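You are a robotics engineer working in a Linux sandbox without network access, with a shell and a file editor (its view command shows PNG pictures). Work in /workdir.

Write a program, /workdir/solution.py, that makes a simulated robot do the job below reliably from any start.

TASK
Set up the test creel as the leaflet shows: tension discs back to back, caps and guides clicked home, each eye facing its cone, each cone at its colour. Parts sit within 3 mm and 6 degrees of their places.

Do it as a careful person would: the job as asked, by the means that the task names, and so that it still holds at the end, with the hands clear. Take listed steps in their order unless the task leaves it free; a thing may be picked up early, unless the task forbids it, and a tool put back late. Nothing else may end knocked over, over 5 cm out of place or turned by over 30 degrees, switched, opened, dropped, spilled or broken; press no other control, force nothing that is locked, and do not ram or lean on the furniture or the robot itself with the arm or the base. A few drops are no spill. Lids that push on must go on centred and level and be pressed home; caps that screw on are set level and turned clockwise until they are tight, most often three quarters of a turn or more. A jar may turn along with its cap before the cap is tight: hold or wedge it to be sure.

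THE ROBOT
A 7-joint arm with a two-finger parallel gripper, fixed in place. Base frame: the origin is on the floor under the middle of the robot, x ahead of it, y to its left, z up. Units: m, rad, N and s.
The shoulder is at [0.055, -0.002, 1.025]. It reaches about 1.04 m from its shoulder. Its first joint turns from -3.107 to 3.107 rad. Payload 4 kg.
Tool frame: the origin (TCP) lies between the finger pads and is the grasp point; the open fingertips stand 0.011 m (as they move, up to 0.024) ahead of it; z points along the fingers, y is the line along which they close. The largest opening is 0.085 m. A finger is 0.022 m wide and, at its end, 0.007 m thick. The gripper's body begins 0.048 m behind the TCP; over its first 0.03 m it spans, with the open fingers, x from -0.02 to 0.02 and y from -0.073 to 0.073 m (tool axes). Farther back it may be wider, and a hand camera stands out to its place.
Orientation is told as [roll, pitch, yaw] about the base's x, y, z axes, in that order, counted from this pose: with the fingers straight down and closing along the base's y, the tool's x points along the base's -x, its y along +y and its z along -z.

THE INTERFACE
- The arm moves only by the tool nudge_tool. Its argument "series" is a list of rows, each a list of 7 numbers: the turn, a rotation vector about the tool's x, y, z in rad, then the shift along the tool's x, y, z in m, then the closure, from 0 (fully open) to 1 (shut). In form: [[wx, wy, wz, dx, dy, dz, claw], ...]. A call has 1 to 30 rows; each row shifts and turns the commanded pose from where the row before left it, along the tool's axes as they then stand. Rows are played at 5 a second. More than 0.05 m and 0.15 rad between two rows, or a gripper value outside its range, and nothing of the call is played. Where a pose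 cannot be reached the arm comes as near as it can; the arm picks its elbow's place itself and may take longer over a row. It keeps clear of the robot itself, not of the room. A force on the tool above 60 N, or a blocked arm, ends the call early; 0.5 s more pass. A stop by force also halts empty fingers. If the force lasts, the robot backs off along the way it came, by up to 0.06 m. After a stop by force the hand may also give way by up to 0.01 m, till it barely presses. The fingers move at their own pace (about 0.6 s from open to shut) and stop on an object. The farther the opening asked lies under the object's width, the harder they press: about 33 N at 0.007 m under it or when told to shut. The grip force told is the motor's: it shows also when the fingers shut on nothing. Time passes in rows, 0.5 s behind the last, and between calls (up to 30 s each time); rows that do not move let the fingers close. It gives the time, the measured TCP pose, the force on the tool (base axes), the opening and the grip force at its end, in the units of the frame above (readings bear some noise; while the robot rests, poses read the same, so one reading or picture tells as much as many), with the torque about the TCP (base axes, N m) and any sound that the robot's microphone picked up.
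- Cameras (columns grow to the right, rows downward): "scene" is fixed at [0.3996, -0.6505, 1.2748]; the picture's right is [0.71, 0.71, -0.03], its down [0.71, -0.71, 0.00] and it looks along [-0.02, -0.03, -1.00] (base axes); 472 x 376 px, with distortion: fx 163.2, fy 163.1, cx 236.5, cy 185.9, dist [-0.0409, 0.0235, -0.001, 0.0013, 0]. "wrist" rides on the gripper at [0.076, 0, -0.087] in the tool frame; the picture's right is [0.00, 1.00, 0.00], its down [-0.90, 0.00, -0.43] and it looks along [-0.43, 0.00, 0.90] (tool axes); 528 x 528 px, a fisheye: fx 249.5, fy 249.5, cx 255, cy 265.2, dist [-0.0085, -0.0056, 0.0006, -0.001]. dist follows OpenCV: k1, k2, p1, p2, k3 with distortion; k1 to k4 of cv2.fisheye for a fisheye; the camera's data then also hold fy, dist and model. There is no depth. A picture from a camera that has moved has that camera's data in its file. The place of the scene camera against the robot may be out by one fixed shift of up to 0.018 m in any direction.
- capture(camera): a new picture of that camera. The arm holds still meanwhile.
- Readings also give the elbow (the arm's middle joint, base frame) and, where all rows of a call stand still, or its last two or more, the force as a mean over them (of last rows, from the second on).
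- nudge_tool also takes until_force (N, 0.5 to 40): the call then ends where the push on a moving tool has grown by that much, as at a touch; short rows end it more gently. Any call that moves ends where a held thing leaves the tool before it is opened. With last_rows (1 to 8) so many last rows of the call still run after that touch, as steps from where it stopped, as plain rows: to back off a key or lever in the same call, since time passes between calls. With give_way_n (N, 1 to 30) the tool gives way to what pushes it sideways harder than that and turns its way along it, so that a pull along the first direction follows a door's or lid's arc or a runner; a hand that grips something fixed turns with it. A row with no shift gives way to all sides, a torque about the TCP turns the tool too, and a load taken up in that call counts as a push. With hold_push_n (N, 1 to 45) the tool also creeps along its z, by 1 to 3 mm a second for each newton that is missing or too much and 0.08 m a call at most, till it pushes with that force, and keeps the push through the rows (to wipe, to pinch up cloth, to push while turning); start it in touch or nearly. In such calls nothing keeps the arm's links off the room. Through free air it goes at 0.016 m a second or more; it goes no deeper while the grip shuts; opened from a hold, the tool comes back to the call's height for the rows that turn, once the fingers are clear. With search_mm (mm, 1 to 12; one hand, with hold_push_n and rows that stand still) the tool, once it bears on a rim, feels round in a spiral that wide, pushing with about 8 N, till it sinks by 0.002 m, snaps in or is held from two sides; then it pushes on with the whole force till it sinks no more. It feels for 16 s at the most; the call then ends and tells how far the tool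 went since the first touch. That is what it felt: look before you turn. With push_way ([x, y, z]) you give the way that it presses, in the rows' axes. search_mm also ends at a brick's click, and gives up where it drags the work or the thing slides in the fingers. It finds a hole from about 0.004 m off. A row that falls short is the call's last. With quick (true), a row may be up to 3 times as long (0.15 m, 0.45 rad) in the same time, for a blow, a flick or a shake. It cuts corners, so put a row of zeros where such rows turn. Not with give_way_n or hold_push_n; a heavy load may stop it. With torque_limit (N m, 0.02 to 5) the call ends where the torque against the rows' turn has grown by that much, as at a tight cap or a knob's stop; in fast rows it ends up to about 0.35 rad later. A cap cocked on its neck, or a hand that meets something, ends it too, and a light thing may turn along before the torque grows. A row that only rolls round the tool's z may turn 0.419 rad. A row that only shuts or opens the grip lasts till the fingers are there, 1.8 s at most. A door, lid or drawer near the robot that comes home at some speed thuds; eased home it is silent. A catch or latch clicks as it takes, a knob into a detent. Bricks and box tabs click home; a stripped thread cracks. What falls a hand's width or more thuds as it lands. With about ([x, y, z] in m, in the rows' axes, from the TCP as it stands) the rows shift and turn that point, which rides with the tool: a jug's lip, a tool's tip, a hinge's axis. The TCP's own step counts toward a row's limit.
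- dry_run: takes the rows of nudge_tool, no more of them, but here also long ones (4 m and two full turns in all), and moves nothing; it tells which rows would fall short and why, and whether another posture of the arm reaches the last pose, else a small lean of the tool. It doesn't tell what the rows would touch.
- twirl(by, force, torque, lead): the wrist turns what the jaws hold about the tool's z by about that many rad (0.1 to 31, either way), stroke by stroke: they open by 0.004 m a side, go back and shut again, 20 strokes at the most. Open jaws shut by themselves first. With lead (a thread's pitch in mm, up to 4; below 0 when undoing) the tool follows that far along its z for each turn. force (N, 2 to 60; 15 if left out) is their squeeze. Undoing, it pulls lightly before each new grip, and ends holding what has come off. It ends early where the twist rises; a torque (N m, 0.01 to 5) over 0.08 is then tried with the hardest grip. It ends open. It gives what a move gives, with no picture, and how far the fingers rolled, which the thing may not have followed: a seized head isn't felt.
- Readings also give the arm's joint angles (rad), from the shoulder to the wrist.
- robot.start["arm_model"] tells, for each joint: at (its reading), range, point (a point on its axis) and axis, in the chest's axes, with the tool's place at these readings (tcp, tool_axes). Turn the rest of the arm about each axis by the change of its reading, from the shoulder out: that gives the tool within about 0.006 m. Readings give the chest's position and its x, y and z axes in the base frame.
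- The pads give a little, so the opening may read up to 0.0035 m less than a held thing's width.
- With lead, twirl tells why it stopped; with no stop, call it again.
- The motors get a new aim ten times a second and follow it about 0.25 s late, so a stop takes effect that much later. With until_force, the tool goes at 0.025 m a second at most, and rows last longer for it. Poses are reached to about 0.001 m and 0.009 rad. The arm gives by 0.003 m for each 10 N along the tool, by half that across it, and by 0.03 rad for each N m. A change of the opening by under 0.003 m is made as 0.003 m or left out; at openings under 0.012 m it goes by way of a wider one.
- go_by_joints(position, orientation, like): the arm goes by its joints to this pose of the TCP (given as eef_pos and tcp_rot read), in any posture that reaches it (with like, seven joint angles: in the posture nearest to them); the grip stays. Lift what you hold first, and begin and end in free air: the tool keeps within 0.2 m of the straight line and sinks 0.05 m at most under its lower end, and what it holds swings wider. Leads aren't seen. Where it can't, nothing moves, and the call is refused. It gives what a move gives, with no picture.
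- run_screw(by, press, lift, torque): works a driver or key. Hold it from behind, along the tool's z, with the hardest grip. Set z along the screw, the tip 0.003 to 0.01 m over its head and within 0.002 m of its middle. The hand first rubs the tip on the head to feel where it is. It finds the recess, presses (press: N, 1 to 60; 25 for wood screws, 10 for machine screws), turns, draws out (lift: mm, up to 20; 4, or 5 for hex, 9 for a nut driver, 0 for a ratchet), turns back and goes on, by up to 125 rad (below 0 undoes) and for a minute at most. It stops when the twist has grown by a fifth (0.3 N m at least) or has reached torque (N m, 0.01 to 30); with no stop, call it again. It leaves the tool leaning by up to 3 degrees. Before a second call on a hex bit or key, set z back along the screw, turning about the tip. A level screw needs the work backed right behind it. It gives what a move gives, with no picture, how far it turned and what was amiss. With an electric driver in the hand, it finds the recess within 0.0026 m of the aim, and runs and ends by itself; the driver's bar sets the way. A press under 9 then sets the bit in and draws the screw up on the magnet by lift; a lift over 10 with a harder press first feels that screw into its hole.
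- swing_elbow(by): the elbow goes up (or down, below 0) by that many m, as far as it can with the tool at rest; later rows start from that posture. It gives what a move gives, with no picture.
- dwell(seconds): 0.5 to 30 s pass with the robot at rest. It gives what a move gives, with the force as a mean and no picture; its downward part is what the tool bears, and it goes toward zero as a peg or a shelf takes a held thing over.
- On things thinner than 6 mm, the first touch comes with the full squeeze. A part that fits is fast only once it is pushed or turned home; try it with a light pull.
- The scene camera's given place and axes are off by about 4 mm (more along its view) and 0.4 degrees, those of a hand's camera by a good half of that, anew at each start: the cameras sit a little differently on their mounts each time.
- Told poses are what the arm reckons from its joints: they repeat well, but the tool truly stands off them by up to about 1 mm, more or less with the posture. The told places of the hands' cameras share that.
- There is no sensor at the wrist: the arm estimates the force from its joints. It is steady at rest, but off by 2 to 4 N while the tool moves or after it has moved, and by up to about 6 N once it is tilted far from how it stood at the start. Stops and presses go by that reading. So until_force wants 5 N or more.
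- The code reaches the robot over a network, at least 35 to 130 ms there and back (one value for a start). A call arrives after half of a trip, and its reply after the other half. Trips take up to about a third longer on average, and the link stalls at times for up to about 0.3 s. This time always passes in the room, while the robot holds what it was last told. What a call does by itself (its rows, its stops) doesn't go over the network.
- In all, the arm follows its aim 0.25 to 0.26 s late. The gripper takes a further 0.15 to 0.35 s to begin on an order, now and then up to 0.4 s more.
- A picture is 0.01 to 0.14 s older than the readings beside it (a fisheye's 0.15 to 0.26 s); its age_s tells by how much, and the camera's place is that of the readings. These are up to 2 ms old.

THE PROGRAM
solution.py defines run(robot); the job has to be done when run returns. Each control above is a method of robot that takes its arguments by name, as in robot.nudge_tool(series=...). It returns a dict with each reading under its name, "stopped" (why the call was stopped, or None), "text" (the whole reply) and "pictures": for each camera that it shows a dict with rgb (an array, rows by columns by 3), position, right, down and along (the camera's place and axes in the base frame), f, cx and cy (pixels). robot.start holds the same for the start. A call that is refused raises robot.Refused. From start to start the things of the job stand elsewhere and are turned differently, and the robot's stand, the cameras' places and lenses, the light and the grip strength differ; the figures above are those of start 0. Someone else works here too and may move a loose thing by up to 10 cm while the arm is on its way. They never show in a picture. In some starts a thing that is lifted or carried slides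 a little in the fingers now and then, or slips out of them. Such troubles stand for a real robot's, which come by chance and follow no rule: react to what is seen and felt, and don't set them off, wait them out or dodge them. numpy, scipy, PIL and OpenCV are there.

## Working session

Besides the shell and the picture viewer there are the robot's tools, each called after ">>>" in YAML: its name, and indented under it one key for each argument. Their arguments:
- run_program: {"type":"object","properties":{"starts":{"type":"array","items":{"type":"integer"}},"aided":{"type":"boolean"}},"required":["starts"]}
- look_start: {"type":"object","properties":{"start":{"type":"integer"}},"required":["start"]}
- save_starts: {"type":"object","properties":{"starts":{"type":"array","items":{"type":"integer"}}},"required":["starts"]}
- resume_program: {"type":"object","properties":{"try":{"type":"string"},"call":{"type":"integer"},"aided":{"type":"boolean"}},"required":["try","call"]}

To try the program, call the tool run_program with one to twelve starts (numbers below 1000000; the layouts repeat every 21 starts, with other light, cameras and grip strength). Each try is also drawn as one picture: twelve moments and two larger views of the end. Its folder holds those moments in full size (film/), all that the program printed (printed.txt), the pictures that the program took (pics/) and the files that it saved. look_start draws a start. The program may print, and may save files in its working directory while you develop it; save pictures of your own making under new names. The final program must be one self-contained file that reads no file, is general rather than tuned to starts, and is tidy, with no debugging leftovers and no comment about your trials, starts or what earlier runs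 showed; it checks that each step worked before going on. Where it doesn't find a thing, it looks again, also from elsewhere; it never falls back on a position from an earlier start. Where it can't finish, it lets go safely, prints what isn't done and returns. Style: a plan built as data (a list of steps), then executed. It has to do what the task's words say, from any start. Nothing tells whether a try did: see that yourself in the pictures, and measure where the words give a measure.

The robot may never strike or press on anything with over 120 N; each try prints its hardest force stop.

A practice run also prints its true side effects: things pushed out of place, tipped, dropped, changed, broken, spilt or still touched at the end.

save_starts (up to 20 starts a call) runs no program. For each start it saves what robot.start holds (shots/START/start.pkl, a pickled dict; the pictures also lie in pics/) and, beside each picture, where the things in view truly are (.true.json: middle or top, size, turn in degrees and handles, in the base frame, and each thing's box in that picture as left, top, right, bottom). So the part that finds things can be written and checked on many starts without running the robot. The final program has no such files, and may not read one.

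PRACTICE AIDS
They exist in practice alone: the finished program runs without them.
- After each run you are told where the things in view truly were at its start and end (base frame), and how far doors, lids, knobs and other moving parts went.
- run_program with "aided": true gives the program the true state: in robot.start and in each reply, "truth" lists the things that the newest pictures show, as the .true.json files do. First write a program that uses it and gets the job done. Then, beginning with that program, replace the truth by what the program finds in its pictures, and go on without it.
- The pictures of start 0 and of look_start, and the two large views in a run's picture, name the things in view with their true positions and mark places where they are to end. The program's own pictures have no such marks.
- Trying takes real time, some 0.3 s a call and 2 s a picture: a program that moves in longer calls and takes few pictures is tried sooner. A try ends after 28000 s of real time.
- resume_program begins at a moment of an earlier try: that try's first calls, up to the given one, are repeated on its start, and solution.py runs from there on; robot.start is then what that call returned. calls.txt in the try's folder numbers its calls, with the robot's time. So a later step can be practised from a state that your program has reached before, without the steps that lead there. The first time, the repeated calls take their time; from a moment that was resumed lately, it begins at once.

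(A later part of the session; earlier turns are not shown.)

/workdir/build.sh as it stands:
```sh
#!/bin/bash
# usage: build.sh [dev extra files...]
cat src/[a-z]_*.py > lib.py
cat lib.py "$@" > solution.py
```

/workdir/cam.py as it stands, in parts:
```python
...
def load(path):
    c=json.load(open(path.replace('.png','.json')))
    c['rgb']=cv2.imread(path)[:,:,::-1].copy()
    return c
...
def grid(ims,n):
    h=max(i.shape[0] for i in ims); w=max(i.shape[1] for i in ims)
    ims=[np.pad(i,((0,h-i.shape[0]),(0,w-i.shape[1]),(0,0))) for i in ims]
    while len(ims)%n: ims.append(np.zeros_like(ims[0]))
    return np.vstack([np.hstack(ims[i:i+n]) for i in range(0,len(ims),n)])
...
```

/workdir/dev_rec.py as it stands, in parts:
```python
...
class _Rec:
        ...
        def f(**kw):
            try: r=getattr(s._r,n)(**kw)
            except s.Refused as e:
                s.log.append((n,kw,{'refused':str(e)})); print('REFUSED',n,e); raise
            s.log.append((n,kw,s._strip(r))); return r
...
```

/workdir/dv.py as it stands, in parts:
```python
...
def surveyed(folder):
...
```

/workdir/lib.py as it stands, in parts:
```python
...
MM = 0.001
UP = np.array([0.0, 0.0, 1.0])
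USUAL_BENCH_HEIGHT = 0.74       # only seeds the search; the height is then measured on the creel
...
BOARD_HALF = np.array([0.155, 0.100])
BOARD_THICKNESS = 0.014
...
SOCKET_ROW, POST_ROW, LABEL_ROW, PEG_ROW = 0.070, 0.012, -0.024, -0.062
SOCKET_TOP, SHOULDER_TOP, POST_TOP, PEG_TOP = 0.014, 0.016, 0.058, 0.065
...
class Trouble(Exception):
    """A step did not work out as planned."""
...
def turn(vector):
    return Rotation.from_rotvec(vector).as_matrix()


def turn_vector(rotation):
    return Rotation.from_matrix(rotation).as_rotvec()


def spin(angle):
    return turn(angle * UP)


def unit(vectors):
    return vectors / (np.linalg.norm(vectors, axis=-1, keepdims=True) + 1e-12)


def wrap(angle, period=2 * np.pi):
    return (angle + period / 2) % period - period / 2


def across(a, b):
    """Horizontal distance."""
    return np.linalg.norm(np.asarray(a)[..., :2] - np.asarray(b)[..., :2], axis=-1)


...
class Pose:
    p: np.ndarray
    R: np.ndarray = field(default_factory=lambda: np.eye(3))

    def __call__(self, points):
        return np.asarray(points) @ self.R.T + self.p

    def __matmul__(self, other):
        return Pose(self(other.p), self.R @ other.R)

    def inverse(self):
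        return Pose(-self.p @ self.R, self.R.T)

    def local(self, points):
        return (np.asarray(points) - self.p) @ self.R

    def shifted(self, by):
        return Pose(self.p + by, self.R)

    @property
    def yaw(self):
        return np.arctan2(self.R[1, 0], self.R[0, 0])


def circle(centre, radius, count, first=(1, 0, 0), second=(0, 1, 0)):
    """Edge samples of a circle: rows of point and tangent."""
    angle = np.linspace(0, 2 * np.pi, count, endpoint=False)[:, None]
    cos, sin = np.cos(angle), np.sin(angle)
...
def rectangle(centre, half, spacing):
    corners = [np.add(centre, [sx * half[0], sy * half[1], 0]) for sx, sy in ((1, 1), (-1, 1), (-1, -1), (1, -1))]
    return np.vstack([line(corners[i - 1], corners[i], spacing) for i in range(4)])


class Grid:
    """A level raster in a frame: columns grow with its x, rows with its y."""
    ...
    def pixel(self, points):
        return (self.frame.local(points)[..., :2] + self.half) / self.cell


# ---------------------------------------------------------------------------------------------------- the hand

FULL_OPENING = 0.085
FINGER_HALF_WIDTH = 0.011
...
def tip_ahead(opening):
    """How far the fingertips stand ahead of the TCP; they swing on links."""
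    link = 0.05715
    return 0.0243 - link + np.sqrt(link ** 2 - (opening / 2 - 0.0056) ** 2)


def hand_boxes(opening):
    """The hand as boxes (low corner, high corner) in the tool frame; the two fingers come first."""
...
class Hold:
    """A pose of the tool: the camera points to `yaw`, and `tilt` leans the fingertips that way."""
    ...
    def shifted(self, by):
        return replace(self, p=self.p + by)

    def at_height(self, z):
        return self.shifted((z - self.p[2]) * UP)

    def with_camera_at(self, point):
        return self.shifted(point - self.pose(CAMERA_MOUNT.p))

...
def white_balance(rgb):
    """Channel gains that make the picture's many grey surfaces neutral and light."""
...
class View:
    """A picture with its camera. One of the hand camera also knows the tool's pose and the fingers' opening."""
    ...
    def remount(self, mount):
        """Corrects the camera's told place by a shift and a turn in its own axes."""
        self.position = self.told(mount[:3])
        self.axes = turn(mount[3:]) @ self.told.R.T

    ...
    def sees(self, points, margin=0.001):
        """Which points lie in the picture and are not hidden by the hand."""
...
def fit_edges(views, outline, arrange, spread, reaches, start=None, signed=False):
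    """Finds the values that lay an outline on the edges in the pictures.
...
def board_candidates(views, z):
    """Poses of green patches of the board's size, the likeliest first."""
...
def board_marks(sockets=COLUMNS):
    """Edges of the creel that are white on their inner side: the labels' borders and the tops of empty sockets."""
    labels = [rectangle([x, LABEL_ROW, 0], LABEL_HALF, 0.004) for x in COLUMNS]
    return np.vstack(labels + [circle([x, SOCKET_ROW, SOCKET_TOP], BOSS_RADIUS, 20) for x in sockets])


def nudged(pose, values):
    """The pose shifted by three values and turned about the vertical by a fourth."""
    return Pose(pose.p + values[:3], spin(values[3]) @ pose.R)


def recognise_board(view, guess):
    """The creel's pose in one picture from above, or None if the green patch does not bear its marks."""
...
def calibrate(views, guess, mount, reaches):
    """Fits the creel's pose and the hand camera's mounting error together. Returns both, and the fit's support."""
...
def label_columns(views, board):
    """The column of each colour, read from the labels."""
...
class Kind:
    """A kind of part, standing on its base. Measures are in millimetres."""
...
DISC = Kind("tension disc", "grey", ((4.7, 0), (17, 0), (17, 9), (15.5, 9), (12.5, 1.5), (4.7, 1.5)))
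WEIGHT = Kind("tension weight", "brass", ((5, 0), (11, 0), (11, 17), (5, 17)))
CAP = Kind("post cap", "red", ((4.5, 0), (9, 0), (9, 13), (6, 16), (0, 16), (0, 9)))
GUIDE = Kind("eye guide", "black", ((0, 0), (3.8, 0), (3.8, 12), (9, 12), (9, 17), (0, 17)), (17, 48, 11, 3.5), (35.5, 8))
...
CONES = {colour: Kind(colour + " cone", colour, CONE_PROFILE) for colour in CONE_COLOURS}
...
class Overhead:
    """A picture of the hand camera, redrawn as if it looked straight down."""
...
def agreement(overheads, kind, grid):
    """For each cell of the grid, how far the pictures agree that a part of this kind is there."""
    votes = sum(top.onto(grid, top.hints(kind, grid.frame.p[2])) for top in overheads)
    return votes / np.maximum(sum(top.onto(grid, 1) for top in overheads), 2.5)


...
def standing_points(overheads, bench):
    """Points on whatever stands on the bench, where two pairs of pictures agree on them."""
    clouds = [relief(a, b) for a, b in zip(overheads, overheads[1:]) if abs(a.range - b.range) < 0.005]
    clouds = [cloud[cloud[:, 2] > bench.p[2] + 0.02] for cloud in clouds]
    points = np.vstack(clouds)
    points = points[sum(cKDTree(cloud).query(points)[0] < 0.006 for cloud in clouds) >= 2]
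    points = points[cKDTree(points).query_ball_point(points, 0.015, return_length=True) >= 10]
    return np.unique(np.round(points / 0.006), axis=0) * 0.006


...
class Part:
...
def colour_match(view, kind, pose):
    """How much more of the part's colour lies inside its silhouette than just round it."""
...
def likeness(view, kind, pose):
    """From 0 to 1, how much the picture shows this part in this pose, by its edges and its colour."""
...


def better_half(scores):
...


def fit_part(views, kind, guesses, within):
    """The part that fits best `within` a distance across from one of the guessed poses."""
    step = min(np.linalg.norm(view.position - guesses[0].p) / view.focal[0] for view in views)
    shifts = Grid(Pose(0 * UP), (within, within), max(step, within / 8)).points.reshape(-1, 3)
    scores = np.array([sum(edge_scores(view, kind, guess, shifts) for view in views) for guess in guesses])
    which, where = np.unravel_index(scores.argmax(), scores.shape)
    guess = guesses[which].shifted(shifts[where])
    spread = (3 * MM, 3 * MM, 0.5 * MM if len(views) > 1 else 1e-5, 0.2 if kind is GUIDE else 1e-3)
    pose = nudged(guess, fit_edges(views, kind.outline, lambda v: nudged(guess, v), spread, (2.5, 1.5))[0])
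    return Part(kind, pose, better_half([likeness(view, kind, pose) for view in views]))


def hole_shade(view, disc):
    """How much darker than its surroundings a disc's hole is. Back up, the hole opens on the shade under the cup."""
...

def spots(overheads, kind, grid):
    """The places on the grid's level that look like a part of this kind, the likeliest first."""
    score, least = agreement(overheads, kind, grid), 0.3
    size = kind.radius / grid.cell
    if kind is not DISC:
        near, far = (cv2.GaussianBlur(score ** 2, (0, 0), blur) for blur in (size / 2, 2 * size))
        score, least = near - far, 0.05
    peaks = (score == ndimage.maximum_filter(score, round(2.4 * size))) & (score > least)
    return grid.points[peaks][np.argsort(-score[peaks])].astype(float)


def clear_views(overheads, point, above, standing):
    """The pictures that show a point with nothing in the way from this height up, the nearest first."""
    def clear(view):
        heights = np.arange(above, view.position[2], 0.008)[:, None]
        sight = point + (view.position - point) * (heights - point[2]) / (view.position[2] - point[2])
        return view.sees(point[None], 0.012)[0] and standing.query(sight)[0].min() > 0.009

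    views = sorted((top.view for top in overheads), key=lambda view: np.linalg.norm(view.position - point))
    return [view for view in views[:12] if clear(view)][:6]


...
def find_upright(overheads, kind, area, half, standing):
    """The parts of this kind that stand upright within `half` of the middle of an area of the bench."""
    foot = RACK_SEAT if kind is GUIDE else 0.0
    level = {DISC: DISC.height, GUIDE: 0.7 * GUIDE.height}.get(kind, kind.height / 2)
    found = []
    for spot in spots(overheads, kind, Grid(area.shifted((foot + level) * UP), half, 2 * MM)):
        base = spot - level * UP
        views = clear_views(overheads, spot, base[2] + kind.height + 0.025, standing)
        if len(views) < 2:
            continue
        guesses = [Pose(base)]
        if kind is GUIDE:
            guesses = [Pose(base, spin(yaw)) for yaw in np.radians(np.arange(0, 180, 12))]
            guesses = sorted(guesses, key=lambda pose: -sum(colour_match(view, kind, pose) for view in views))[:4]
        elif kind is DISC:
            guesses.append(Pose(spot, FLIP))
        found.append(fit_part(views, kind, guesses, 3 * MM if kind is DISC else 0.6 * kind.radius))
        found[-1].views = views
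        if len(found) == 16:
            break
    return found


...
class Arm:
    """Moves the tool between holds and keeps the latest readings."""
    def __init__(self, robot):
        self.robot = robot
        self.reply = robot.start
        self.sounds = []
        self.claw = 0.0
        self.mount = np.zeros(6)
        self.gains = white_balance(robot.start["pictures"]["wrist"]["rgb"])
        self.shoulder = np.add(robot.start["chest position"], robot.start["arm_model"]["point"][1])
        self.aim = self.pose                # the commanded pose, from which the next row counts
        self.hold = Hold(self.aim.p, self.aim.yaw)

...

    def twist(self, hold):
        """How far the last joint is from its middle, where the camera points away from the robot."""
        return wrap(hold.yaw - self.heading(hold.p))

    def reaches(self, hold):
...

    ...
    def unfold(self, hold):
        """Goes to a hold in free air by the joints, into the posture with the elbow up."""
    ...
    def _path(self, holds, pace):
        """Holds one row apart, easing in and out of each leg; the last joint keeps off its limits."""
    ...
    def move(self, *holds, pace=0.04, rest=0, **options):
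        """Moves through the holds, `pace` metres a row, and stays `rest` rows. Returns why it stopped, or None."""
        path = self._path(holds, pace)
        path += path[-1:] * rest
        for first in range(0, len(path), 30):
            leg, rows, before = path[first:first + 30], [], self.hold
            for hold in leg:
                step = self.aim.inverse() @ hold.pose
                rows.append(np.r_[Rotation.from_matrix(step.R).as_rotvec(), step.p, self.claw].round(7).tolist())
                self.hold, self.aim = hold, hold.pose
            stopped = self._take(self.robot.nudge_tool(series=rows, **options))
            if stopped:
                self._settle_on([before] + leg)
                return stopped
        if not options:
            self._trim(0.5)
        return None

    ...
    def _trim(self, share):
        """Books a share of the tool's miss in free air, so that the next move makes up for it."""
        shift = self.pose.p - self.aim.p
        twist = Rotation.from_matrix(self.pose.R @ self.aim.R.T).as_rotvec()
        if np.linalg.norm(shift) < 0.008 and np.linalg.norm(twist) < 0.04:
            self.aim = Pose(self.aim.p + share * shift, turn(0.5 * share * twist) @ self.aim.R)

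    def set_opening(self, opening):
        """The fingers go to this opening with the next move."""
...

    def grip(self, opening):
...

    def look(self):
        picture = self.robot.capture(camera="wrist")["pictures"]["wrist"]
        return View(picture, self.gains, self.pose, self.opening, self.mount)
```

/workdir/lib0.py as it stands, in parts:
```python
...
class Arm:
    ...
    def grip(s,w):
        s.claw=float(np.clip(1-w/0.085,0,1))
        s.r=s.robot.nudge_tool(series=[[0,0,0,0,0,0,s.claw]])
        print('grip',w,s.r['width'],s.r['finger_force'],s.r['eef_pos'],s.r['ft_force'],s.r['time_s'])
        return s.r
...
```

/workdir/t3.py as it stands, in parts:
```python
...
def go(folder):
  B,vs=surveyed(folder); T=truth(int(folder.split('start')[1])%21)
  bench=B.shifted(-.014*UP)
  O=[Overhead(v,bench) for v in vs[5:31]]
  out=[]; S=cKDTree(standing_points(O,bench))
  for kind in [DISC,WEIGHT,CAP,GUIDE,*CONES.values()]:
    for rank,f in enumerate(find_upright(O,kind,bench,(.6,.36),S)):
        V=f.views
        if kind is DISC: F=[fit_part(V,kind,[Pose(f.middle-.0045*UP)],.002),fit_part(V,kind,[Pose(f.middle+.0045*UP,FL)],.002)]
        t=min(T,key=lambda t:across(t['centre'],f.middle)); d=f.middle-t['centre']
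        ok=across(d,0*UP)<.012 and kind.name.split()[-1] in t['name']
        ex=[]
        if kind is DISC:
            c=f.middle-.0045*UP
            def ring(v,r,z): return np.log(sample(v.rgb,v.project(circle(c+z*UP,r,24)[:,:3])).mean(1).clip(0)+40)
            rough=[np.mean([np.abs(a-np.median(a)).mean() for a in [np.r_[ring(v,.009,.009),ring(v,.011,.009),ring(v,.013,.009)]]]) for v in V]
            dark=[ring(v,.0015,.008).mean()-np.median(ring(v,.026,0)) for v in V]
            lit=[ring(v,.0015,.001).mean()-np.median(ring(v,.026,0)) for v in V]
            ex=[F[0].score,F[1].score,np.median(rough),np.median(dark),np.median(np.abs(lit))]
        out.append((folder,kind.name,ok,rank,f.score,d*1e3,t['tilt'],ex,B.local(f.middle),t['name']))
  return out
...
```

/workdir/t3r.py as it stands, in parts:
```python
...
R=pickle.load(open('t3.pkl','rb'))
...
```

```bash
cd /workdir && python3 - <<'E'
s=open('/workdir/src/f_find.py').read()
s=s.replace('''    points = points[cKDTree(points).query_ball_point(points, 0.015, return_length=True) >= 10]
    return np.unique(np.round(points / 0.006), axis=0) * 0.006
''','''    return points[cKDTree(points).query_ball_point(points, 0.015, return_length=True) >= 8]


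class Heights:
    """How high things stand on the bench, with the gaps between measured points filled in."""

    def __init__(self, points, bench):
        self.grid = Grid(bench, (0.8, 0.6), 7 * MM)
        self.image = np.zeros(self.grid.points.shape[:2], np.float32)
        np.maximum.at(self.image, self.grid.index(points), points[:, 2])
        self.image = cv2.morphologyEx(self.image, cv2.MORPH_CLOSE, cv2.getStructuringElement(cv2.MORPH_ELLIPSE, (9, 9)))
        self.widened = cv2.dilate(self.image, None)

    def covers(self, points):
        return self.widened[self.grid.index(points)] > points[:, 2]

    def columns(self):
        tops = np.dstack([self.grid.points[..., :2], self.image])[self.image > 0]
        points = np.vstack([tops - depth * UP for depth in np.arange(0, 0.4, 0.015)])
        return points[points[:, 2] > self.grid.frame.p[2]]
''')
i=s.index("def clear_views")
s=s[:i]+'''def clear_views(overheads, point, above, heights):
    """The pictures that show a point with nothing in the way from this height up, the nearest first."""
    def clear(view):
        levels = np.arange(above, view.position[2], 0.008)[:, None]
        sight = point + (view.position - point) * (levels - point[2]) / (view.position[2] - point[2])
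        return not heights.covers(sight).any() and view.sees(point[None], 0.012)[0]

    views = sorted((top.view for top in overheads), key=lambda view: np.linalg.norm(view.position - point))
    return [view for view in views[:12] if clear(view)][:5]


RACK_SEAT = 0.010
FLIP = np.diag([1.0, -1.0, -1.0])


def find_upright(overheads, kind, area, half, heights):
    """The parts of this kind that stand upright within `half` of the middle of an area of the bench."""
    foot = RACK_SEAT if kind is GUIDE else 0.0
    level = {DISC: DISC.height, GUIDE: 0.7 * GUIDE.height}.get(kind, kind.height / 2)
    leads = []
    for spot in spots(overheads, kind, Grid(area.shifted((foot + level) * UP), half, 2 * MM)):
        base = Pose(spot - level * UP, area.R)
        views = clear_views(overheads, spot, base.p[2] + kind.height + 0.025, heights)
        if len(views) >= 2:
            promise = 1 if kind is DISC else better_half([colour_match(view, kind, base) for view in views])
            leads += [(promise, base, views)] * int(promise > 0.15)
    found = []
    for _, base, views in sorted(leads, key=lambda lead: -lead[0])[:12]:
        guesses = [base, Pose(base.p + level * UP, FLIP)] if kind is DISC else [base]
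        if kind is GUIDE:
            guesses = [nudged(base, [0, 0, 0, yaw]) for yaw in np.radians(np.arange(-84, 90, 12))]
            guesses = sorted(guesses, key=lambda pose: -sum(colour_match(view, kind, pose) for view in views))[:5]
        found.append(fit_part(views, kind, guesses, 3 * MM if kind is DISC else 0.6 * kind.radius))
        found[-1].views = views #dev
    return found


'''
s=s.replace('''    pose = nudged(guess, fit_edges(views, kind.outline, lambda v: nudged(guess, v), spread, (2.5, 1.5))[0])
''','''    pose = nudged(guess, fit_edges(views, kind.outline, lambda v: nudged(guess, v), spread, (2.5, 1.5))[0])
''')
s=s.replace('''def spots(''','''def fit_disc(views, base, within):
    """The disc that lies on this spot, with the side up that the pictures show."""
    cup_up = fit_part(views, DISC, [Pose(base)], within)
    back_up = fit_part(views, DISC, [Pose(base + DISC.height * UP, FLIP)], within)
    shade = np.median([hole_shade(view, back_up) for view in views])
    disc = back_up if shade + 2 * (back_up.score - cup_up.score) > 0.85 else cup_up
    disc.info = (cup_up.score, back_up.score, shade) #dev
    return disc


def spots(''')
s=s.replace('''        guesses = [base, Pose(base.p + level * UP, FLIP)] if kind is DISC else [base]
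''','''        guesses = [base]
''').replace("found.append(fit_part(views, kind, guesses, 3 * MM if kind is DISC else 0.6 * kind.radius))","found.append(fit_disc(views, base.p, 3 * MM) if kind is DISC else fit_part(views, kind, guesses, 0.6 * kind.radius))")
open('/workdir/src/f_find.py','w').write(s)

s=open('/workdir/src/b_geom.py').read()
s=s.replace('''        return (self.frame.local(points)[..., :2] + self.half) / self.cell
''','''        return (self.frame.local(points)[..., :2] + self.half) / self.cell

    def index(self, points):
        return tuple(self.pixel(points)[:, ::-1].round().astype(int).clip(0, np.subtract(self.points.shape[:2], 1)).T)
''')
open('/workdir/src/b_geom.py','w').write(s)

s=open('/workdir/src/g_arm.py').read()
s=s.replace('''        self.aim = self.pose                # the''','''        self.offsets = []                   # between the told places of the tool and of its camera
        self.first_view = self._view(robot.start["pictures"]["wrist"])
        self.aim = self.pose                # the''')
s=s.replace('''    @property
    def pose(self):
        rotation =''','''    @property
    def pose(self):
        """The tool's pose, in step with the camera's."""
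        offset, told = np.mean(self.offsets[-8:], axis=0), self._told()
        return Pose(told.p + offset[:3], turn(offset[3:]) @ told.R)

    def _told(self):
        rotation =''')
s=s.replace("Rotation.from_matrix(step.R).as_rotvec()","turn_vector(step.R)").replace("Rotation.from_matrix(self.pose.R @ self.aim.R.T).as_rotvec()","turn_vector(self.pose.R @ self.aim.R.T)")
i=s.index("    def look")
s=s[:i]+'''    def _view(self, picture):
        view, told = View(picture, self.gains, self.opening, self.mount), self._told()
        self.offsets.append(np.r_[view.tool.p - told.p, turn_vector(view.tool.R @ told.R.T)])
        return view

    def look(self, balance=False):
        picture = self.robot.capture(camera="wrist")["pictures"]["wrist"]
        if balance:
            self.gains = white_balance(picture["rgb"])
        return self._view(picture)


'''
open('/workdir/src/g_arm.py','w').write(s)
s=open('t3.py').read()
s=s.replace("cKDTree(standing_points(O,bench))","Heights(standing_points(O,bench),bench)")
i=s.index("        if kind is DISC: F="); j=s.index("        t=min(T"); s=s[:i]+s[j:]
i=s.index("            c=f.middle-.0045"); j=s.index("        out.append"); s=s[:i]+"            ex=[*f.info,f.info[2]+2*(f.info[1]-f.info[0])]\n"+s[j:]
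open('t3.py','w').write(s)
E
cat src/[a-z]_*.py > lib.py; export OMP_NUM_THREADS=1 OPENBLAS_NUM_THREADS=1; python3 t3.py; python3 t3r.py
```

```text
92.61696696281433
tension disc 60 rank 8 score [0.47 0.53 0.54 0.57 0.57] err [1.5  2.06 1.51] false 60 [0.39 0.38 0.38 0.38 0.37 0.37 0.36 0.35 0.34 0.32 0.32 0.31 0.31 0.3  0.3  0.29]
tension weight 30 rank 5 score [0.42 0.47 0.52 0.6  0.62] err [1.37 2.24 1.79] false 30 [0.32 0.31 0.28 0.19 0.19 0.19 0.17 0.17 0.15 0.15 0.14 0.14 0.12 0.11 0.1  0.1 ]
post cap 20 rank 2 score [0.65 0.66 0.67 0.69 0.69] err [1.54 1.25 1.07] false 10 [0.81 0.8  0.75 0.75 0.74 0.73 0.72 0.68 0.68 0.52]
eye guide 20 rank 9 score [0.48 0.49 0.49 0.51 0.52] err [2.1  1.3  0.96] false 100 [0.66 0.62 0.61 0.61 0.56 0.55 0.54 0.52 0.5  0.49 0.33 0.33 0.31 0.29 0.29 0.29]
yellow cone 10 rank 0 score [0.57 0.58 0.59 0.6  0.61] err [1.89 1.5  1.55] false 10 [0.17 0.16 0.14 0.13 0.13 0.13 0.11 0.08 0.04 0.  ]
teal cone 10 rank 0 score [0.41 0.44 0.46 0.46 0.48] err [2.47 4.92 1.85] false 4 [0.03 0.01 0.01 0.01]
pink cone 10 rank 0 score [0.51 0.52 0.55 0.55 0.57] err [1.78 2.2  1.7 ] false 1 [0.]
0 30
[[ 0.47  0.42  0.05 -0.2  -0.19]
 [ 0.57  0.47  0.05 -0.04 -0.14]
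 [ 0.64  0.64  0.09  0.18 -0.02]
 [ 0.68  0.76  0.47  0.38  0.18]
 [ 0.69  0.84  0.58  0.45  0.22]]
180 30
[[ 0.31  0.64  0.54  1.07 -0.39]
 [ 0.33  0.66  0.6   1.15 -0.37]
 [ 0.42  0.71  0.78  1.4  -0.31]
 [ 0.47  0.79  0.95  1.66 -0.25]
 [ 0.51  0.82  1.04  1.74 -0.2 ]]
```

```bash
cd /workdir && sed -i 's/cup_up.score) > 0.85/cup_up.score) > 0.78/' src/f_find.py && cat > src/h_plan.py <<'E'
# ---------------------------------------------------------------------------------------------------- the plan

@dataclass(frozen=True, eq=False)
class Step:
    """One part goes down on a post or peg, or into a socket."""
    name: str
    kind: Kind
    column: float
    row: float
    entry: float                # height over the creel where the part's lower end meets its post, peg or socket
    seat: float                 # and where that end comes to rest
    inverted: bool = False
    clicks: bool = False


def make_plan(colour_columns):
    """The steps in the leaflet's order."""
    def each(name, *place, **options):
        return [Step(f"{side} {name}", place[0], column, *place[1:], **options)
                for side, column in zip(("left", "middle", "right"), COLUMNS)]

    lower = each("lower disc", DISC, POST_ROW, POST_TOP, 0.0085, inverted=True)
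    upper = each("upper disc", DISC, POST_ROW, POST_TOP, 0.0175)
    return [lower[0], upper[0], *lower[1:], *upper[1:],
            *each("weight", WEIGHT, POST_ROW, POST_TOP, 0.019),
            *each("cap", CAP, POST_ROW, POST_TOP, 0.050, clicks=True),
            *each("guide", GUIDE, SOCKET_ROW, SOCKET_TOP, 0.002, clicks=True),
            *(Step(kind.name, kind, colour_columns[colour], PEG_ROW, PEG_TOP, 0.0) for colour, kind in CONES.items())]


# ---------------------------------------------------------------------------------------------------- the bench

LEAST_SCORE = 0.3
CREEL_PINS = {POST_ROW: Kind("post", "grey", ((9, 0), (9, 16), (3.5, 16), (3.5, 58))),
              SOCKET_ROW: Kind("socket", "grey", ((9, 0), (9, 14))),
              PEG_ROW: Kind("peg", "grey", ((5.5, 0), (5.5, 65)))}


class Bench:
    """What is known to stand where."""

    def __init__(self, board):
        self.board, self.top = board, board.shifted(-BOARD_THICKNESS * UP)
        self.loose, self.seated = [], {}
        self.heights, self.clutter = None, np.zeros((0, 3))
        rim = rectangle(np.zeros(3), BOARD_HALF, 3 * MM)[:, :3]
        self.creel = board(np.vstack([rim, rim - 7 * MM * UP, Grid(Pose(0 * UP), BOARD_HALF, 0.007).points.reshape(-1, 3),
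                                      *(pin.surface + [x, y, 0] for y, pin in CREEL_PINS.items() for x in COLUMNS)]))

    def seat(self, step):
        pose = self.board @ Pose(np.array([step.column, step.row, step.seat]))
        return pose @ Pose(step.kind.height * UP, FLIP) if step.inverted else pose

    def take_stock(self, overheads, kinds, area, half):
        """Finds the loose parts of these kinds in an area anew."""
        self.loose = [part for part in self.loose
                      if part.kind not in kinds or (np.abs(area.local(part.middle)[:2]) > half).any()]
        found = [part for kind in kinds for part in find_upright(overheads, kind, area, half, self.heights)]
        kept = []
        for part in sorted(found + self.loose, key=lambda each: (each.kind is DISC and each.score < 0.5, -each.score)):
            beside_creel = (np.abs(self.board.local(part.middle)[:2]) > BOARD_HALF).any()
            alone = all(across(part.middle, other.middle) > 0.8 * (part.kind.radius + other.kind.radius) for other in kept)
            if part.score > LEAST_SCORE and beside_creel and alone:
                kept.append(part)
        self.loose = kept

    def survey(self, overheads):
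        """Finds all loose parts, and maps whatever else stands about."""
        points, half = standing_points(overheads, self.top), (0.62, 0.42)
        self.heights = Heights(points, self.top)
        self.take_stock(overheads, [DISC, WEIGHT, CAP, GUIDE, *CONES.values()], self.top, half)
        unknown = (np.abs(self.board.local(points)[:, :2]) > BOARD_HALF + 0.004).any(1)
        for part in self.loose:
            top = part.middle[2] + part.kind.height / 2
            unknown &= (across(points, part.middle) > part.kind.radius + 0.012) | (points[:, 2] > top + 0.02)
        rack = Grid(self.top.shifted(RACK_SEAT * UP), half, 4 * MM)
        wooden = ndimage.binary_opening(agreement(overheads, Kind("rack", "wood", ()), rack) > 0.5, iterations=2)
        self.clutter = np.vstack([Heights(points[unknown], self.top).columns(), rack.points[wooden]])

    def obstacles(self, near, within, without=None):
        parts = [part for part in (*self.loose, *self.seated.values()) if part is not without]
        points = np.vstack([self.clutter, self.creel, *(part.pose(part.kind.surface) for part in parts)])
        return points[across(points, near) < within]


def hand_gaps(hold, opening, points):
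    """The least distance of these points from the fingers, and from the rest of the hand."""
    local = hold.pose.local(points).astype(np.float32)
    local = local[(np.abs(local - [0.02, 0, -0.17]) < [0.115, 0.105, 0.225]).all(1)]
    gaps = [np.maximum(low - local, local - high).max(1).min(initial=0.03) for low, high in hand_boxes(opening)]
    return min(gaps[:4]), min(gaps[4:])


@dataclass(frozen=True)
class Grasp:
    """How the fingers take an upright part: their lowest corner `bite` over its lower end."""
    bite: float
    width: float
    play: float                 # the open fingers are this much wider than the part
    tilt: float = 0.0

    def hold(self, foot, yaw):
        corner = Hold(foot + self.bite * UP, yaw, self.tilt)
        back = FINGER_HALF_WIDTH * np.sin(self.tilt)
        corner = corner.shifted((FINGER_HALF_WIDTH - abs(back)) * abs(np.sin(self.tilt)) * UP)
        return replace(corner, p=corner.pose([back, 0, -tip_ahead(self.width)]))


GRASPS = {DISC: [Grasp(0.0015, 0.034, 0.012)], WEIGHT: [Grasp(0.005, 0.022, 0.012)], CAP: [Grasp(0.002, 0.018, 0.012)],
          GUIDE: [Grasp(0.024, 0.022, 0.012)],
          **{kind: [Grasp(0.068, 0.0355, 0.012), Grasp(0.0935, 0.021, 0.012)] for kind in CONES.values()}}


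E
cat > src/i_work.py <<'E'
# ---------------------------------------------------------------------------------------------------- the work

CARRY_HEIGHT = 0.135            # of the lowest point of hand and part over the bench: clear of a cone on its peg
TOUCH = 7                       # N
ATTEMPTS = 4


class Fitter:
    """Carries out the steps."""

    def __init__(self, robot):
        self.robot, self.arm = robot, Arm(robot)
        self.bench = None
        self.held = None                    # the part in the fingers, posed in the tool frame

    # ------------------------------------------------------------------------------------------ looking

    def look_from(self, hold, balance=False):
        self.arm.move(hold, rest=2)
        return self.arm.look(balance)

    def find_creel(self):
        """Returns the creel's pose and the pictures of it on which the hand camera was calibrated."""
        arm, level = self.arm, USUAL_BENCH_HEIGHT + BOARD_THICKNESS
        scene = self.robot.start["pictures"]["scene"]
        leads = [pose.p for pose in board_candidates([View(scene, white_balance(scene["rgb"])), arm.first_view], level)]
        ahead = arm.heading(arm.hold.p)
        leads += [arm.at(ahead + swing, 0.55, level) for swing in (0, 0.6, -0.6, 1.2, -1.2)]
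        for lead in leads:
            heading = arm.heading(lead)
            eye = arm.at(heading, np.clip(across(lead, arm.shoulder) - 0.03, 0.4, 0.68), level + 0.33)
            arm.unfold(Hold(eye, heading).with_camera_at(eye))
            views = [self.look_from(arm.hold, balance=True)]
            boards = (recognise_board(views[0], guess) for guess in board_candidates(views, level))
            board = next(filter(None, boards), None)
            if board:
                for row, twist, tilt in ((0.06, 0, 0.5), (0.02, -2, 0), (0.02, 2, 0)):
                    views.append(self.look_from(Hold(board([0, row, 0.13]), arm.heading(board.p) + twist, tilt)))
                    board, arm.mount, support = calibrate(views, board, arm.mount, (9, 5, 2.5, 1.5))
                if support > 0.6:
                    return board, views
                arm.mount = np.zeros(6)
        raise Trouble("the creel is nowhere to be seen")

    def sweep(self, board):
        """Pictures along two arcs over the bench: a low one for the parts, a high one for what stands behind."""
        arm, views = self.arm, []
        heading, distance = arm.heading(board.p), across(board.p, arm.shoulder)
        arm.set_opening(FULL_OPENING)
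        for swings, radius, height, twist, tilt in (
                (np.linspace(0.75, -0.8, 13), min(distance - 0.04, 0.58), 0.29, np.pi / 2, 0.0),
                (np.linspace(-0.75, 0.75, 13), distance + 0.04, 0.40, 0.0, 0.45)):
            for index, way in enumerate(heading + swings):
                eye = arm.at(way, radius + 0.018 * (-1) ** index, board.p[2] + height)
                views.append(self.look_from(Hold(eye, way + twist, tilt).with_camera_at(eye)))
        return views

    def survey(self):
        """Finds the creel and all parts. Returns the column of each colour."""
        board, close_views = self.find_creel()
        views = self.sweep(board)
        near = [view for view in views if np.linalg.norm(view.position - board.p) < 0.38]
        board, self.arm.mount, _ = calibrate(close_views + near, board, self.arm.mount, (3, 2, 1.5))
        for view in views:
            view.remount(self.arm.mount)
        self.bench = Bench(board)
        self.bench.survey([Overhead(view, self.bench.top) for view in views])
        note('board', board.p * 1e3, np.degrees(board.yaw), self.arm.mount * 1e3, _) #dev
        keep('survey', board=board, mount=self.arm.mount, loose=self.bench.loose, clutter=self.bench.clutter) #dev
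        return label_columns(close_views, board)

    def look_around(self, point):
        """Finds the loose parts round a point anew."""
        arm, bench = self.arm, self.bench
        arm.set_opening(FULL_OPENING)
        heading, radius = arm.heading(point), np.clip(across(point, arm.shoulder) - 0.04, 0.4, 0.74)
        overheads = []
        for aside, out in ((0.09, 0), (0, -0.07), (0, 0.03), (-0.09, 0)):
            eye = arm.at(heading + aside / radius, radius + out, bench.top.p[2] + 0.30)
            self.travel(self.made_free(Hold(eye, heading, 0.2 + max(0.0, radius - 0.6) * 2).with_camera_at(eye)))
            overheads.append(Overhead(arm.look(), bench.top))
        area = Pose(np.r_[point[:2], bench.top.p[2]], bench.top.R)
        bench.take_stock(overheads, list(GRASPS), area, (0.15, 0.15))

    # ------------------------------------------------------------------------------------------ moving

    def made_free(self, hold):
        """The hold, drawn toward the robot and up as far as it takes to reach it with room to spare."""
        back = 0.02 * unit(UP - 3 * spin(self.arm.heading(hold.p))[:, 0])
        points = self.bench.obstacles(hold.p, 0.5)
        for _ in range(12):
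            if self.arm.reaches(hold) and min(hand_gaps(hold, FULL_OPENING, points)) > 0.025:
                break
            hold = hold.shifted(back)
        return hold

    def raised(self, hold, extra=0.0):
        """The hold, lifted if need be to where the hand and what it holds pass over everything."""
        ends = np.array([[x, 0, tip_ahead(0.012)] for x in (-FINGER_HALF_WIDTH, FINGER_HALF_WIDTH)])
        if self.held:
            ends = np.vstack([ends, self.held.pose(self.held.kind.surface)])
        return hold.shifted(max(0.0, self.bench.top.p[2] + CARRY_HEIGHT + extra - hold.pose(ends)[:, 2].min()) * UP)

    def travel(self, goal):
        """Goes up, across by a free way, and down to a hold."""
        arm = self.arm
        points = self.bench.obstacles(goal.p, 2)
        points = points[points[:, 2] > self.bench.top.p[2] + CARRY_HEIGHT - 0.012]
        routes = []
        for extra, inward in ((0, 0), (0, 0.1), (0.05, 0.1), (0.05, 0.2), (0.15, 0.1)):
            start, end = self.raised(arm.hold, extra), self.raised(goal, extra)
            middle = [hold.shifted(-inward * spin(arm.heading(hold.p))[:, 0]) for hold in (start, end)
                      if inward and across(hold.p, arm.shoulder) > 0.4 + inward]
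            route = [start, *middle, end]
            room = min(min(hand_gaps(hold, arm.opening, points)) for hold in arm.path(route, 0.04))
            routes.append((min(room, 0.02), -len(routes), route))
            if room >= 0.02:
                break
        if len(routes) > 1: note('routes', [r[0] for r in routes]) #dev
        if arm.move(*max(routes)[2], goal, rest=2):
            raise Trouble("the arm was stopped on its way: " + arm.reply["stopped"])

    def awkwardness(self, hold, opening, points):
        """What speaks against working in this hold; infinite if it is out of reach or the hand would hit something."""
        arm = self.arm
        if not (arm.reaches(hold) and arm.reaches(hold.shifted(CARRY_HEIGHT * UP))):
            return np.inf
        fingers, body = hand_gaps(hold, opening, points)
        if fingers < 0.001 or body < 0.003:
            return np.inf
        return (3 * abs(hold.tilt) + 0.3 * abs(arm.twist(hold)) + 0.1 * arm.twist(hold) ** 4
                + 3 * (1 - min(fingers / 0.008, 1)) ** 2 + 4 * (1 - min(body / 0.025, 1)) ** 2)

    def yaws(self, kind, pose):
        if kind is GUIDE:
            return pose.yaw + np.array([-0.5, 0.5]) * np.pi
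        return self.arm.heading(pose.p) + np.radians(np.arange(-120, 121, 10))

    def choose_grasp(self, part, step):
        """The grasp that suits both ends of a step, with the hand's yaw at each."""
        bench, seat = self.bench, Part(step.kind, self.bench.seat(step))
        around_part = bench.obstacles(part.middle, 0.35, without=part)
        around_seat = bench.obstacles(seat.middle, 0.35, without=part)
        around_seat = around_seat[across(around_seat, seat.middle) > DISC.radius + MM]
        best = (np.inf, None)
        for tilt in np.arange(0, 0.9, 0.08):
            for rank, grasp in enumerate(GRASPS[step.kind]):
                grasp = replace(grasp, tilt=tilt)
                if 6 * tilt + 2 * rank < best[0]:
                    ends = [min((self.awkwardness(grasp.hold(end.foot, yaw), grasp.width + grasp.play, points), yaw)
                                for yaw in self.yaws(step.kind, end.pose))
                            for end, points in ((part, around_part), (seat, around_seat))]
                    cost = ends[0][0] + ends[1][0] + 2 * rank
                    if cost < best[0]:
                        best = (cost, (grasp, ends[0][1], ends[1][1]))
        note('grasp cost', best[0]) #dev
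        return best[1]

    def settle(self, hold):
        """Works the tool onto a hold in free air more closely than one move does."""
        for _ in range(3):
            self.arm.move(hold, rest=1)
            if across(self.arm.pose.p, hold.p) < 0.45 * MM:
                break

    # ------------------------------------------------------------------------------------------ one step

    def approach(self, step):
        """Brings the open fingers over a part for this step. Returns the part, the grasp and the yaw at the seat."""
        arm, bench = self.arm, self.bench
        for _ in range(8):
            parts = [part for part in bench.loose if part.kind is step.kind and part.inverted == step.inverted]
            choices = ((part, self.choose_grasp(part, step)) for part in sorted(parts, key=lambda part: -part.score))
            part, choice = next((pair for pair in choices if pair[1]), (None, None))
            if not part:
                raise Missing(f"no {step.kind.name} is to be had")
            grasp, yaw, seat_yaw = choice
            hover = (part.kind.height - grasp.bite + 0.012) * UP
            arm.set_opening(grasp.width + grasp.play)
            self.travel(grasp.hold(part.foot, yaw).shifted(hover))
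            view = arm.look()
            seen = fit_disc([view], part.foot, 4 * MM) if part.kind is DISC else fit_part([view], part.kind, [part.pose], 6 * MM)
            note('seen', part.middle * 1e3, part.score, (seen.middle - part.middle) * 1e3, seen.score, getattr(seen, 'info', ''), 'tilt', grasp.tilt, 'twist', arm.twist(arm.hold), 'bite', grasp.bite * 1e3) #dev
            keep('seen', part=seen, step=step.name) #dev
            if seen.score < 0.4:
                bench.loose.remove(part)
                self.look_around(part.middle)
                continue
            if part.kind is GUIDE:
                yaw += wrap(seen.pose.yaw - part.pose.yaw)
            part.pose = seen.pose
            if part.inverted == step.inverted:
                self.settle(grasp.hold(part.foot, yaw).shifted(hover))
                return part, grasp, seat_yaw
        raise Missing(f"no {step.kind.name} stays where it was seen")

    def pick(self, part, grasp):
        arm = self.arm
        hold = grasp.hold(part.foot, arm.hold.yaw)
        arm.move(hold, pace=0.005, until_force=TOUCH + 2)
        if arm.pose.p[2] > hold.p[2] + 0.003:
            raise Trouble("the fingers met something on their way down")
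        arm.grip(0.0)
        note('grip', arm.opening * 1e3, arm.reply['finger_force'], hold.pose.local(arm.pose.p) * 1e3) #dev
        if abs(arm.opening - grasp.width + 0.001) > 0.0035:
            raise Trouble("the fingers did not close on the part")
        self.bench.loose.remove(part)
        in_hand = arm.pose.inverse() @ part.pose
        self.held = Part(part.kind, in_hand.shifted([0, -in_hand.p[1], 0]))
        arm.look(); keep('gripped', part=self.held) #dev

    def check_grip(self, view):
        """Measures how the part sits in the fingers now."""
        held = self.held

        def arrange(values):
            slide = Pose(values[:3] + held.middle, turn([0, values[3], 0])) @ Pose(-held.middle)
            return view.tool @ slide @ held.pose

        values, _ = fit_edges([view], held.kind.outline, arrange, (2 * MM, 0.5 * MM, 2 * MM, 0.04), (4, 2.5, 1.5))
        note('in hand', values * 1e3, _, likeness(view, held.kind, arrange(0 * values)), likeness(view, held.kind, arrange(values)), self.arm.opening * 1e3) #dev
        keep('inhand', part=self.held) #dev

    def over_seat(self, seat, yaw):
        """The hold that puts the held part on a seat."""
        hold = Hold(seat.p, yaw, self.arm.hold.tilt)
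        return hold.shifted(Part(self.held.kind, seat).foot - Part(self.held.kind, hold.pose @ self.held.pose).foot)

    def mount(self, step, grasp, yaw):
        """Carries the held part to its place, threads it and lets go."""
        arm, bench = self.arm, self.bench
        home = self.over_seat(bench.seat(step), yaw)
        entry = home.shifted((step.entry - step.seat) * UP)
        arm.move(arm.hold.shifted(0.02 * UP), pace=0.008)
        self.travel(entry.shifted(0.006 * UP))
        if arm.opening < grasp.width - 0.008:
            raise Trouble("the part slipped out of the fingers")
        view = arm.look()
        self.check_grip(view)
        marks = board_marks([x for x in COLUMNS if not any(s.column == x and s.kind is GUIDE for s in bench.seated)]) #dev
        x, s = fit_edges([view], lambda *_: marks, lambda v: nudged(bench.board, v), (MM, MM, MM, 1e-5), (2.5, 1.5), signed=True) #dev
        note('board here', x[:3] @ view.tool.R * 1e3, s) #dev
        self.settle(entry.shifted(0.003 * UP))
        rise = lambda: arm.pose.p[2] - home.p[2]
        threaded = max(step.entry - step.seat - 0.008, 0.002)
        arm.move(home.shifted(threaded * UP), pace=0.002, until_force=TOUCH)
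        note('thread', home.pose.local(arm.pose.p - rise() * UP) * 1e3, (rise() - threaded) * 1e3, arm.force) #dev
        if rise() > threaded + 0.003:
            arm.move(rest=3, hold_push_n=8, search_mm=5, push_way=(-UP @ arm.aim.R).tolist())
            note('search', arm.reply['text'][:200], (arm.pose.p - home.p) * 1e3) #dev
            arm.hold, arm.aim = replace(arm.hold, p=arm.pose.p), arm.pose
            home = arm.hold.at_height(home.p[2])
        above = 0.0045 if step.kind is WEIGHT else 0.0
        arm.move(home.shifted(above * UP), pace=0.005, until_force=TOUCH)
        note('down', (rise() - above) * 1e3, arm.force) #dev
        if rise() > above + 0.004:
            raise Trouble("the part does not go on")
        if step.clicks:
            arm.sounds.clear()
            for force in (25, 40):
                arm.move(home.shifted(-0.025 * UP), pace=0.002, until_force=force)
                note('press', force, rise() * 1e3, arm.force, arm.sounds, arm.reply['stopped'] and arm.reply['stopped'][:60], arm.opening * 1e3) #dev
                if arm.sounds or rise() < -0.004:
                    break
        arm.grip(grasp.width + grasp.play)
        self.held = None
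        top = max(step.entry - step.seat, step.kind.height) - grasp.bite + 0.012
        view = self.look_from(home.shifted(top * UP))
        seen = fit_part([view], step.kind, [bench.seat(step)], 3 * MM)
        note('seated', bench.seat(step).local(seen.pose.p) * 1e3, np.degrees(wrap(seen.pose.yaw - bench.seat(step).yaw)), seen.score, 'elbow', arm.reply['elbow'][2], 't', arm.reply['time_s']) #dev
        keep('seated', part=seen) #dev
        bench.seated[step] = Part(step.kind, bench.seat(step))

    def carry_out(self, step):
        note('==', step.name) #dev
        part, grasp, yaw = self.approach(step)
        self.pick(part, grasp)
        self.mount(step, grasp, yaw)


def run(robot):
    fitter = Fitter(robot)
    plan = make_plan(fitter.survey())
    for step in plan:
        try:
            fitter.carry_out(step)
        except Trouble as trouble:
            print(step.name, trouble, fitter.arm.sounds)
            note('TROUBLE', trouble, fitter.arm.pose.p * 1e3)
            fitter.arm.look()
            fitter.arm.grip(0.06)
            fitter.held = None
            fitter.look_around(fitter.arm.pose.p)
E
python3 - <<'E'
s=open('/workdir/src/f_find.py').read()
s=s.replace('''    @property
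    def inverted(self):''','''    @property
    def foot(self):
        """The middle of its lower end."""
        return self.pose(self.inverted * self.kind.height * UP)

    @property
    def inverted(self):''')
open('/workdir/src/f_find.py','w').write(s)
s=open('/workdir/src/g_arm.py').read()
s=s.replace("_path(","path(").replace('''    def twist(self''','''    def at(self, heading, radius, z):
        return np.r_[(self.shoulder + radius * spin(heading)[:, 0])[:2], z]

    def twist(self''')
open('/workdir/src/g_arm.py','w').write(s)
s=open('/workdir/src/a_head.py').read()
s+='''class Missing(Trouble):
    """No part for a step is known, or none that can be taken."""


'''
open('/workdir/src/a_head.py','w').write(s)
E
cat > dev_rec.py <<'E'

import pickle as _pk, time as _tm
_N=[]; _K=[]; _L=[]
def _fmt(a):
    if isinstance(a,(np.ndarray,list,tuple)): return '['+' '.join(_fmt(x) if not isinstance(a,np.ndarray) else '%.1f'%x for x in a)+']'
    return '%.2f'%a if isinstance(a,(float,np.floating)) else str(a)
def note(*a): _N.append('%d '%(len(_L)-1)+' '.join(map(_fmt,a)))
def _plain(x):
    if isinstance(x,Pose): return (x.p,x.R)
    if isinstance(x,Part): return (x.kind.name,x.pose.p,x.pose.R,x.score)
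    if isinstance(x,list): return [_plain(y) for y in x]
    return x
def keep(tag,**k): _K.append((tag,len(_L)-1,{a:_plain(b) for a,b in k.items()}))
class _Rec:
    def __init__(s,robot):
        s._r=robot; s.start=robot.start; s.Refused=robot.Refused; s.log=_L; _L.append(('start',{},s._strip(robot.start)))
    def _strip(s,r):
        r=dict(r); r['pictures']={k:{a:b for a,b in v.items() if a!='rgb'} for k,v in r.get('pictures',{}).items()}; return r
    def __getattr__(s,n):
        def f(**kw):
            try: r=getattr(s._r,n)(**kw)
            except s.Refused as e:
                s.log.append((n,kw,{'refused':str(e)})); print('REFUSED',n,e); raise
            s.log.append((n,kw,s._strip(r)))
            if r.get('heard') and r['heard']!='snap': note('HEARD',r['heard'])
            return r
        return f
_run=run
def run(robot):
    rec=_Rec(robot); t=_tm.time()
    try: _run(rec)
    finally:
        _pk.dump(rec.log,open('log.pkl','wb')); _pk.dump(_K,open('keep.pkl','wb')); open('notes.txt','w').write('\n'.join(_N)+'\n'); print('real',round(_tm.time()-t),'cpu',round(_tm.process_time()))
E
./build.sh dev_rec.py; cat > t8.py <<'E'
from dv import *
import lib
B,vs=surveyed('runs/009_start8')
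b=Bench(B); t=time.time(); b.survey([Overhead(v,b.top) for v in vs[5:31]]); print(time.time()-t,len(b.clutter),len(b.loose))
class R: start=pickle.load(open('shots/8/start.pkl','rb'))
lib.note=lambda *a:print(*a,end=' ')
f=Fitter(R); f.bench=b
for s in make_plan(dict(pink=.1,teal=0,yellow=-.1)):
    p=max([p for p in b.loose if p.kind is s.kind and p.inverted==s.inverted],key=lambda p:p.score); t=time.time()
    g,y,y2=f.choose_grasp(p,s)
    print(s.name,round(across(p.middle,f.arm.shoulder),2),g.bite,round(g.tilt,2),round(wrap(y-f.arm.heading(p.middle)),2),round(wrap(y2-f.arm.heading(b.seat(s).p)),2),round(time.time()-t,1))
    b.loose.remove(p); b.seated[s]=Part(s.kind,b.seat(s))
print([(p.kind.name,p.score) for p in b.loose])
E
OMP_NUM_THREADS=1 python3 t8.py
```

```text
20.48346447944641 9238 18
grasp cost 7.719459922252421e-05 left lower disc 0.52 0.0015 0.0 0.0 0.0 0.1
grasp cost 7.719459922252421e-05 left upper disc 0.67 0.0015 0.0 0.0 0.0 0.1
grasp cost 0.48 middle lower disc 0.69 0.0015 0.08 0.0 0.0 0.1
grasp cost 0.0 right lower disc 0.62 0.0015 0.0 0.0 0.0 0.0
grasp cost 0.0 middle upper disc 0.56 0.0015 0.0 0.0 0.0 0.1
grasp cost 0.3911067825219257 right upper disc 0.61 0.0015 0.0 0.87 0.0 0.1
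grasp cost 3.3600000000000003 left weight 0.87 0.005 0.56 0.0 0.0 0.2
grasp cost 0.7141333993229999 middle weight 0.7 0.005 0.08 0.7 0.0 0.1
grasp cost 0.0 right weight 0.53 0.005 0.0 0.0 0.0 0.0
grasp cost 0.053569754879839074 left cap 0.54 0.002 0.0 0.17 0.0 0.0
grasp cost 0.1645957662469282 middle cap 0.56 0.002 0.0 -0.52 0.0 0.0
grasp cost 0.0 right cap 0.46 0.002 0.0 0.0 0.0 0.0
grasp cost 6.952101548825077 left guide 0.64 0.024 0.64 0.53 -0.21 0.0
grasp cost 0.7526453941608248 middle guide 0.59 0.024 0.0 0.35 -0.02 0.0
grasp cost 0.19000677455577158 right guide 0.61 0.024 0.0 0.44 0.18 0.0
grasp cost 0.96 yellow cone 0.72 0.068 0.16 0.0 0.0 0.1
grasp cost 0.5407176153757919 teal cone 0.68 0.068 0.08 0.0 0.0 0.1
grasp cost 2.93313985138625 pink cone 0.82 0.068 0.48 0.0 -0.17 0.3
[]
```

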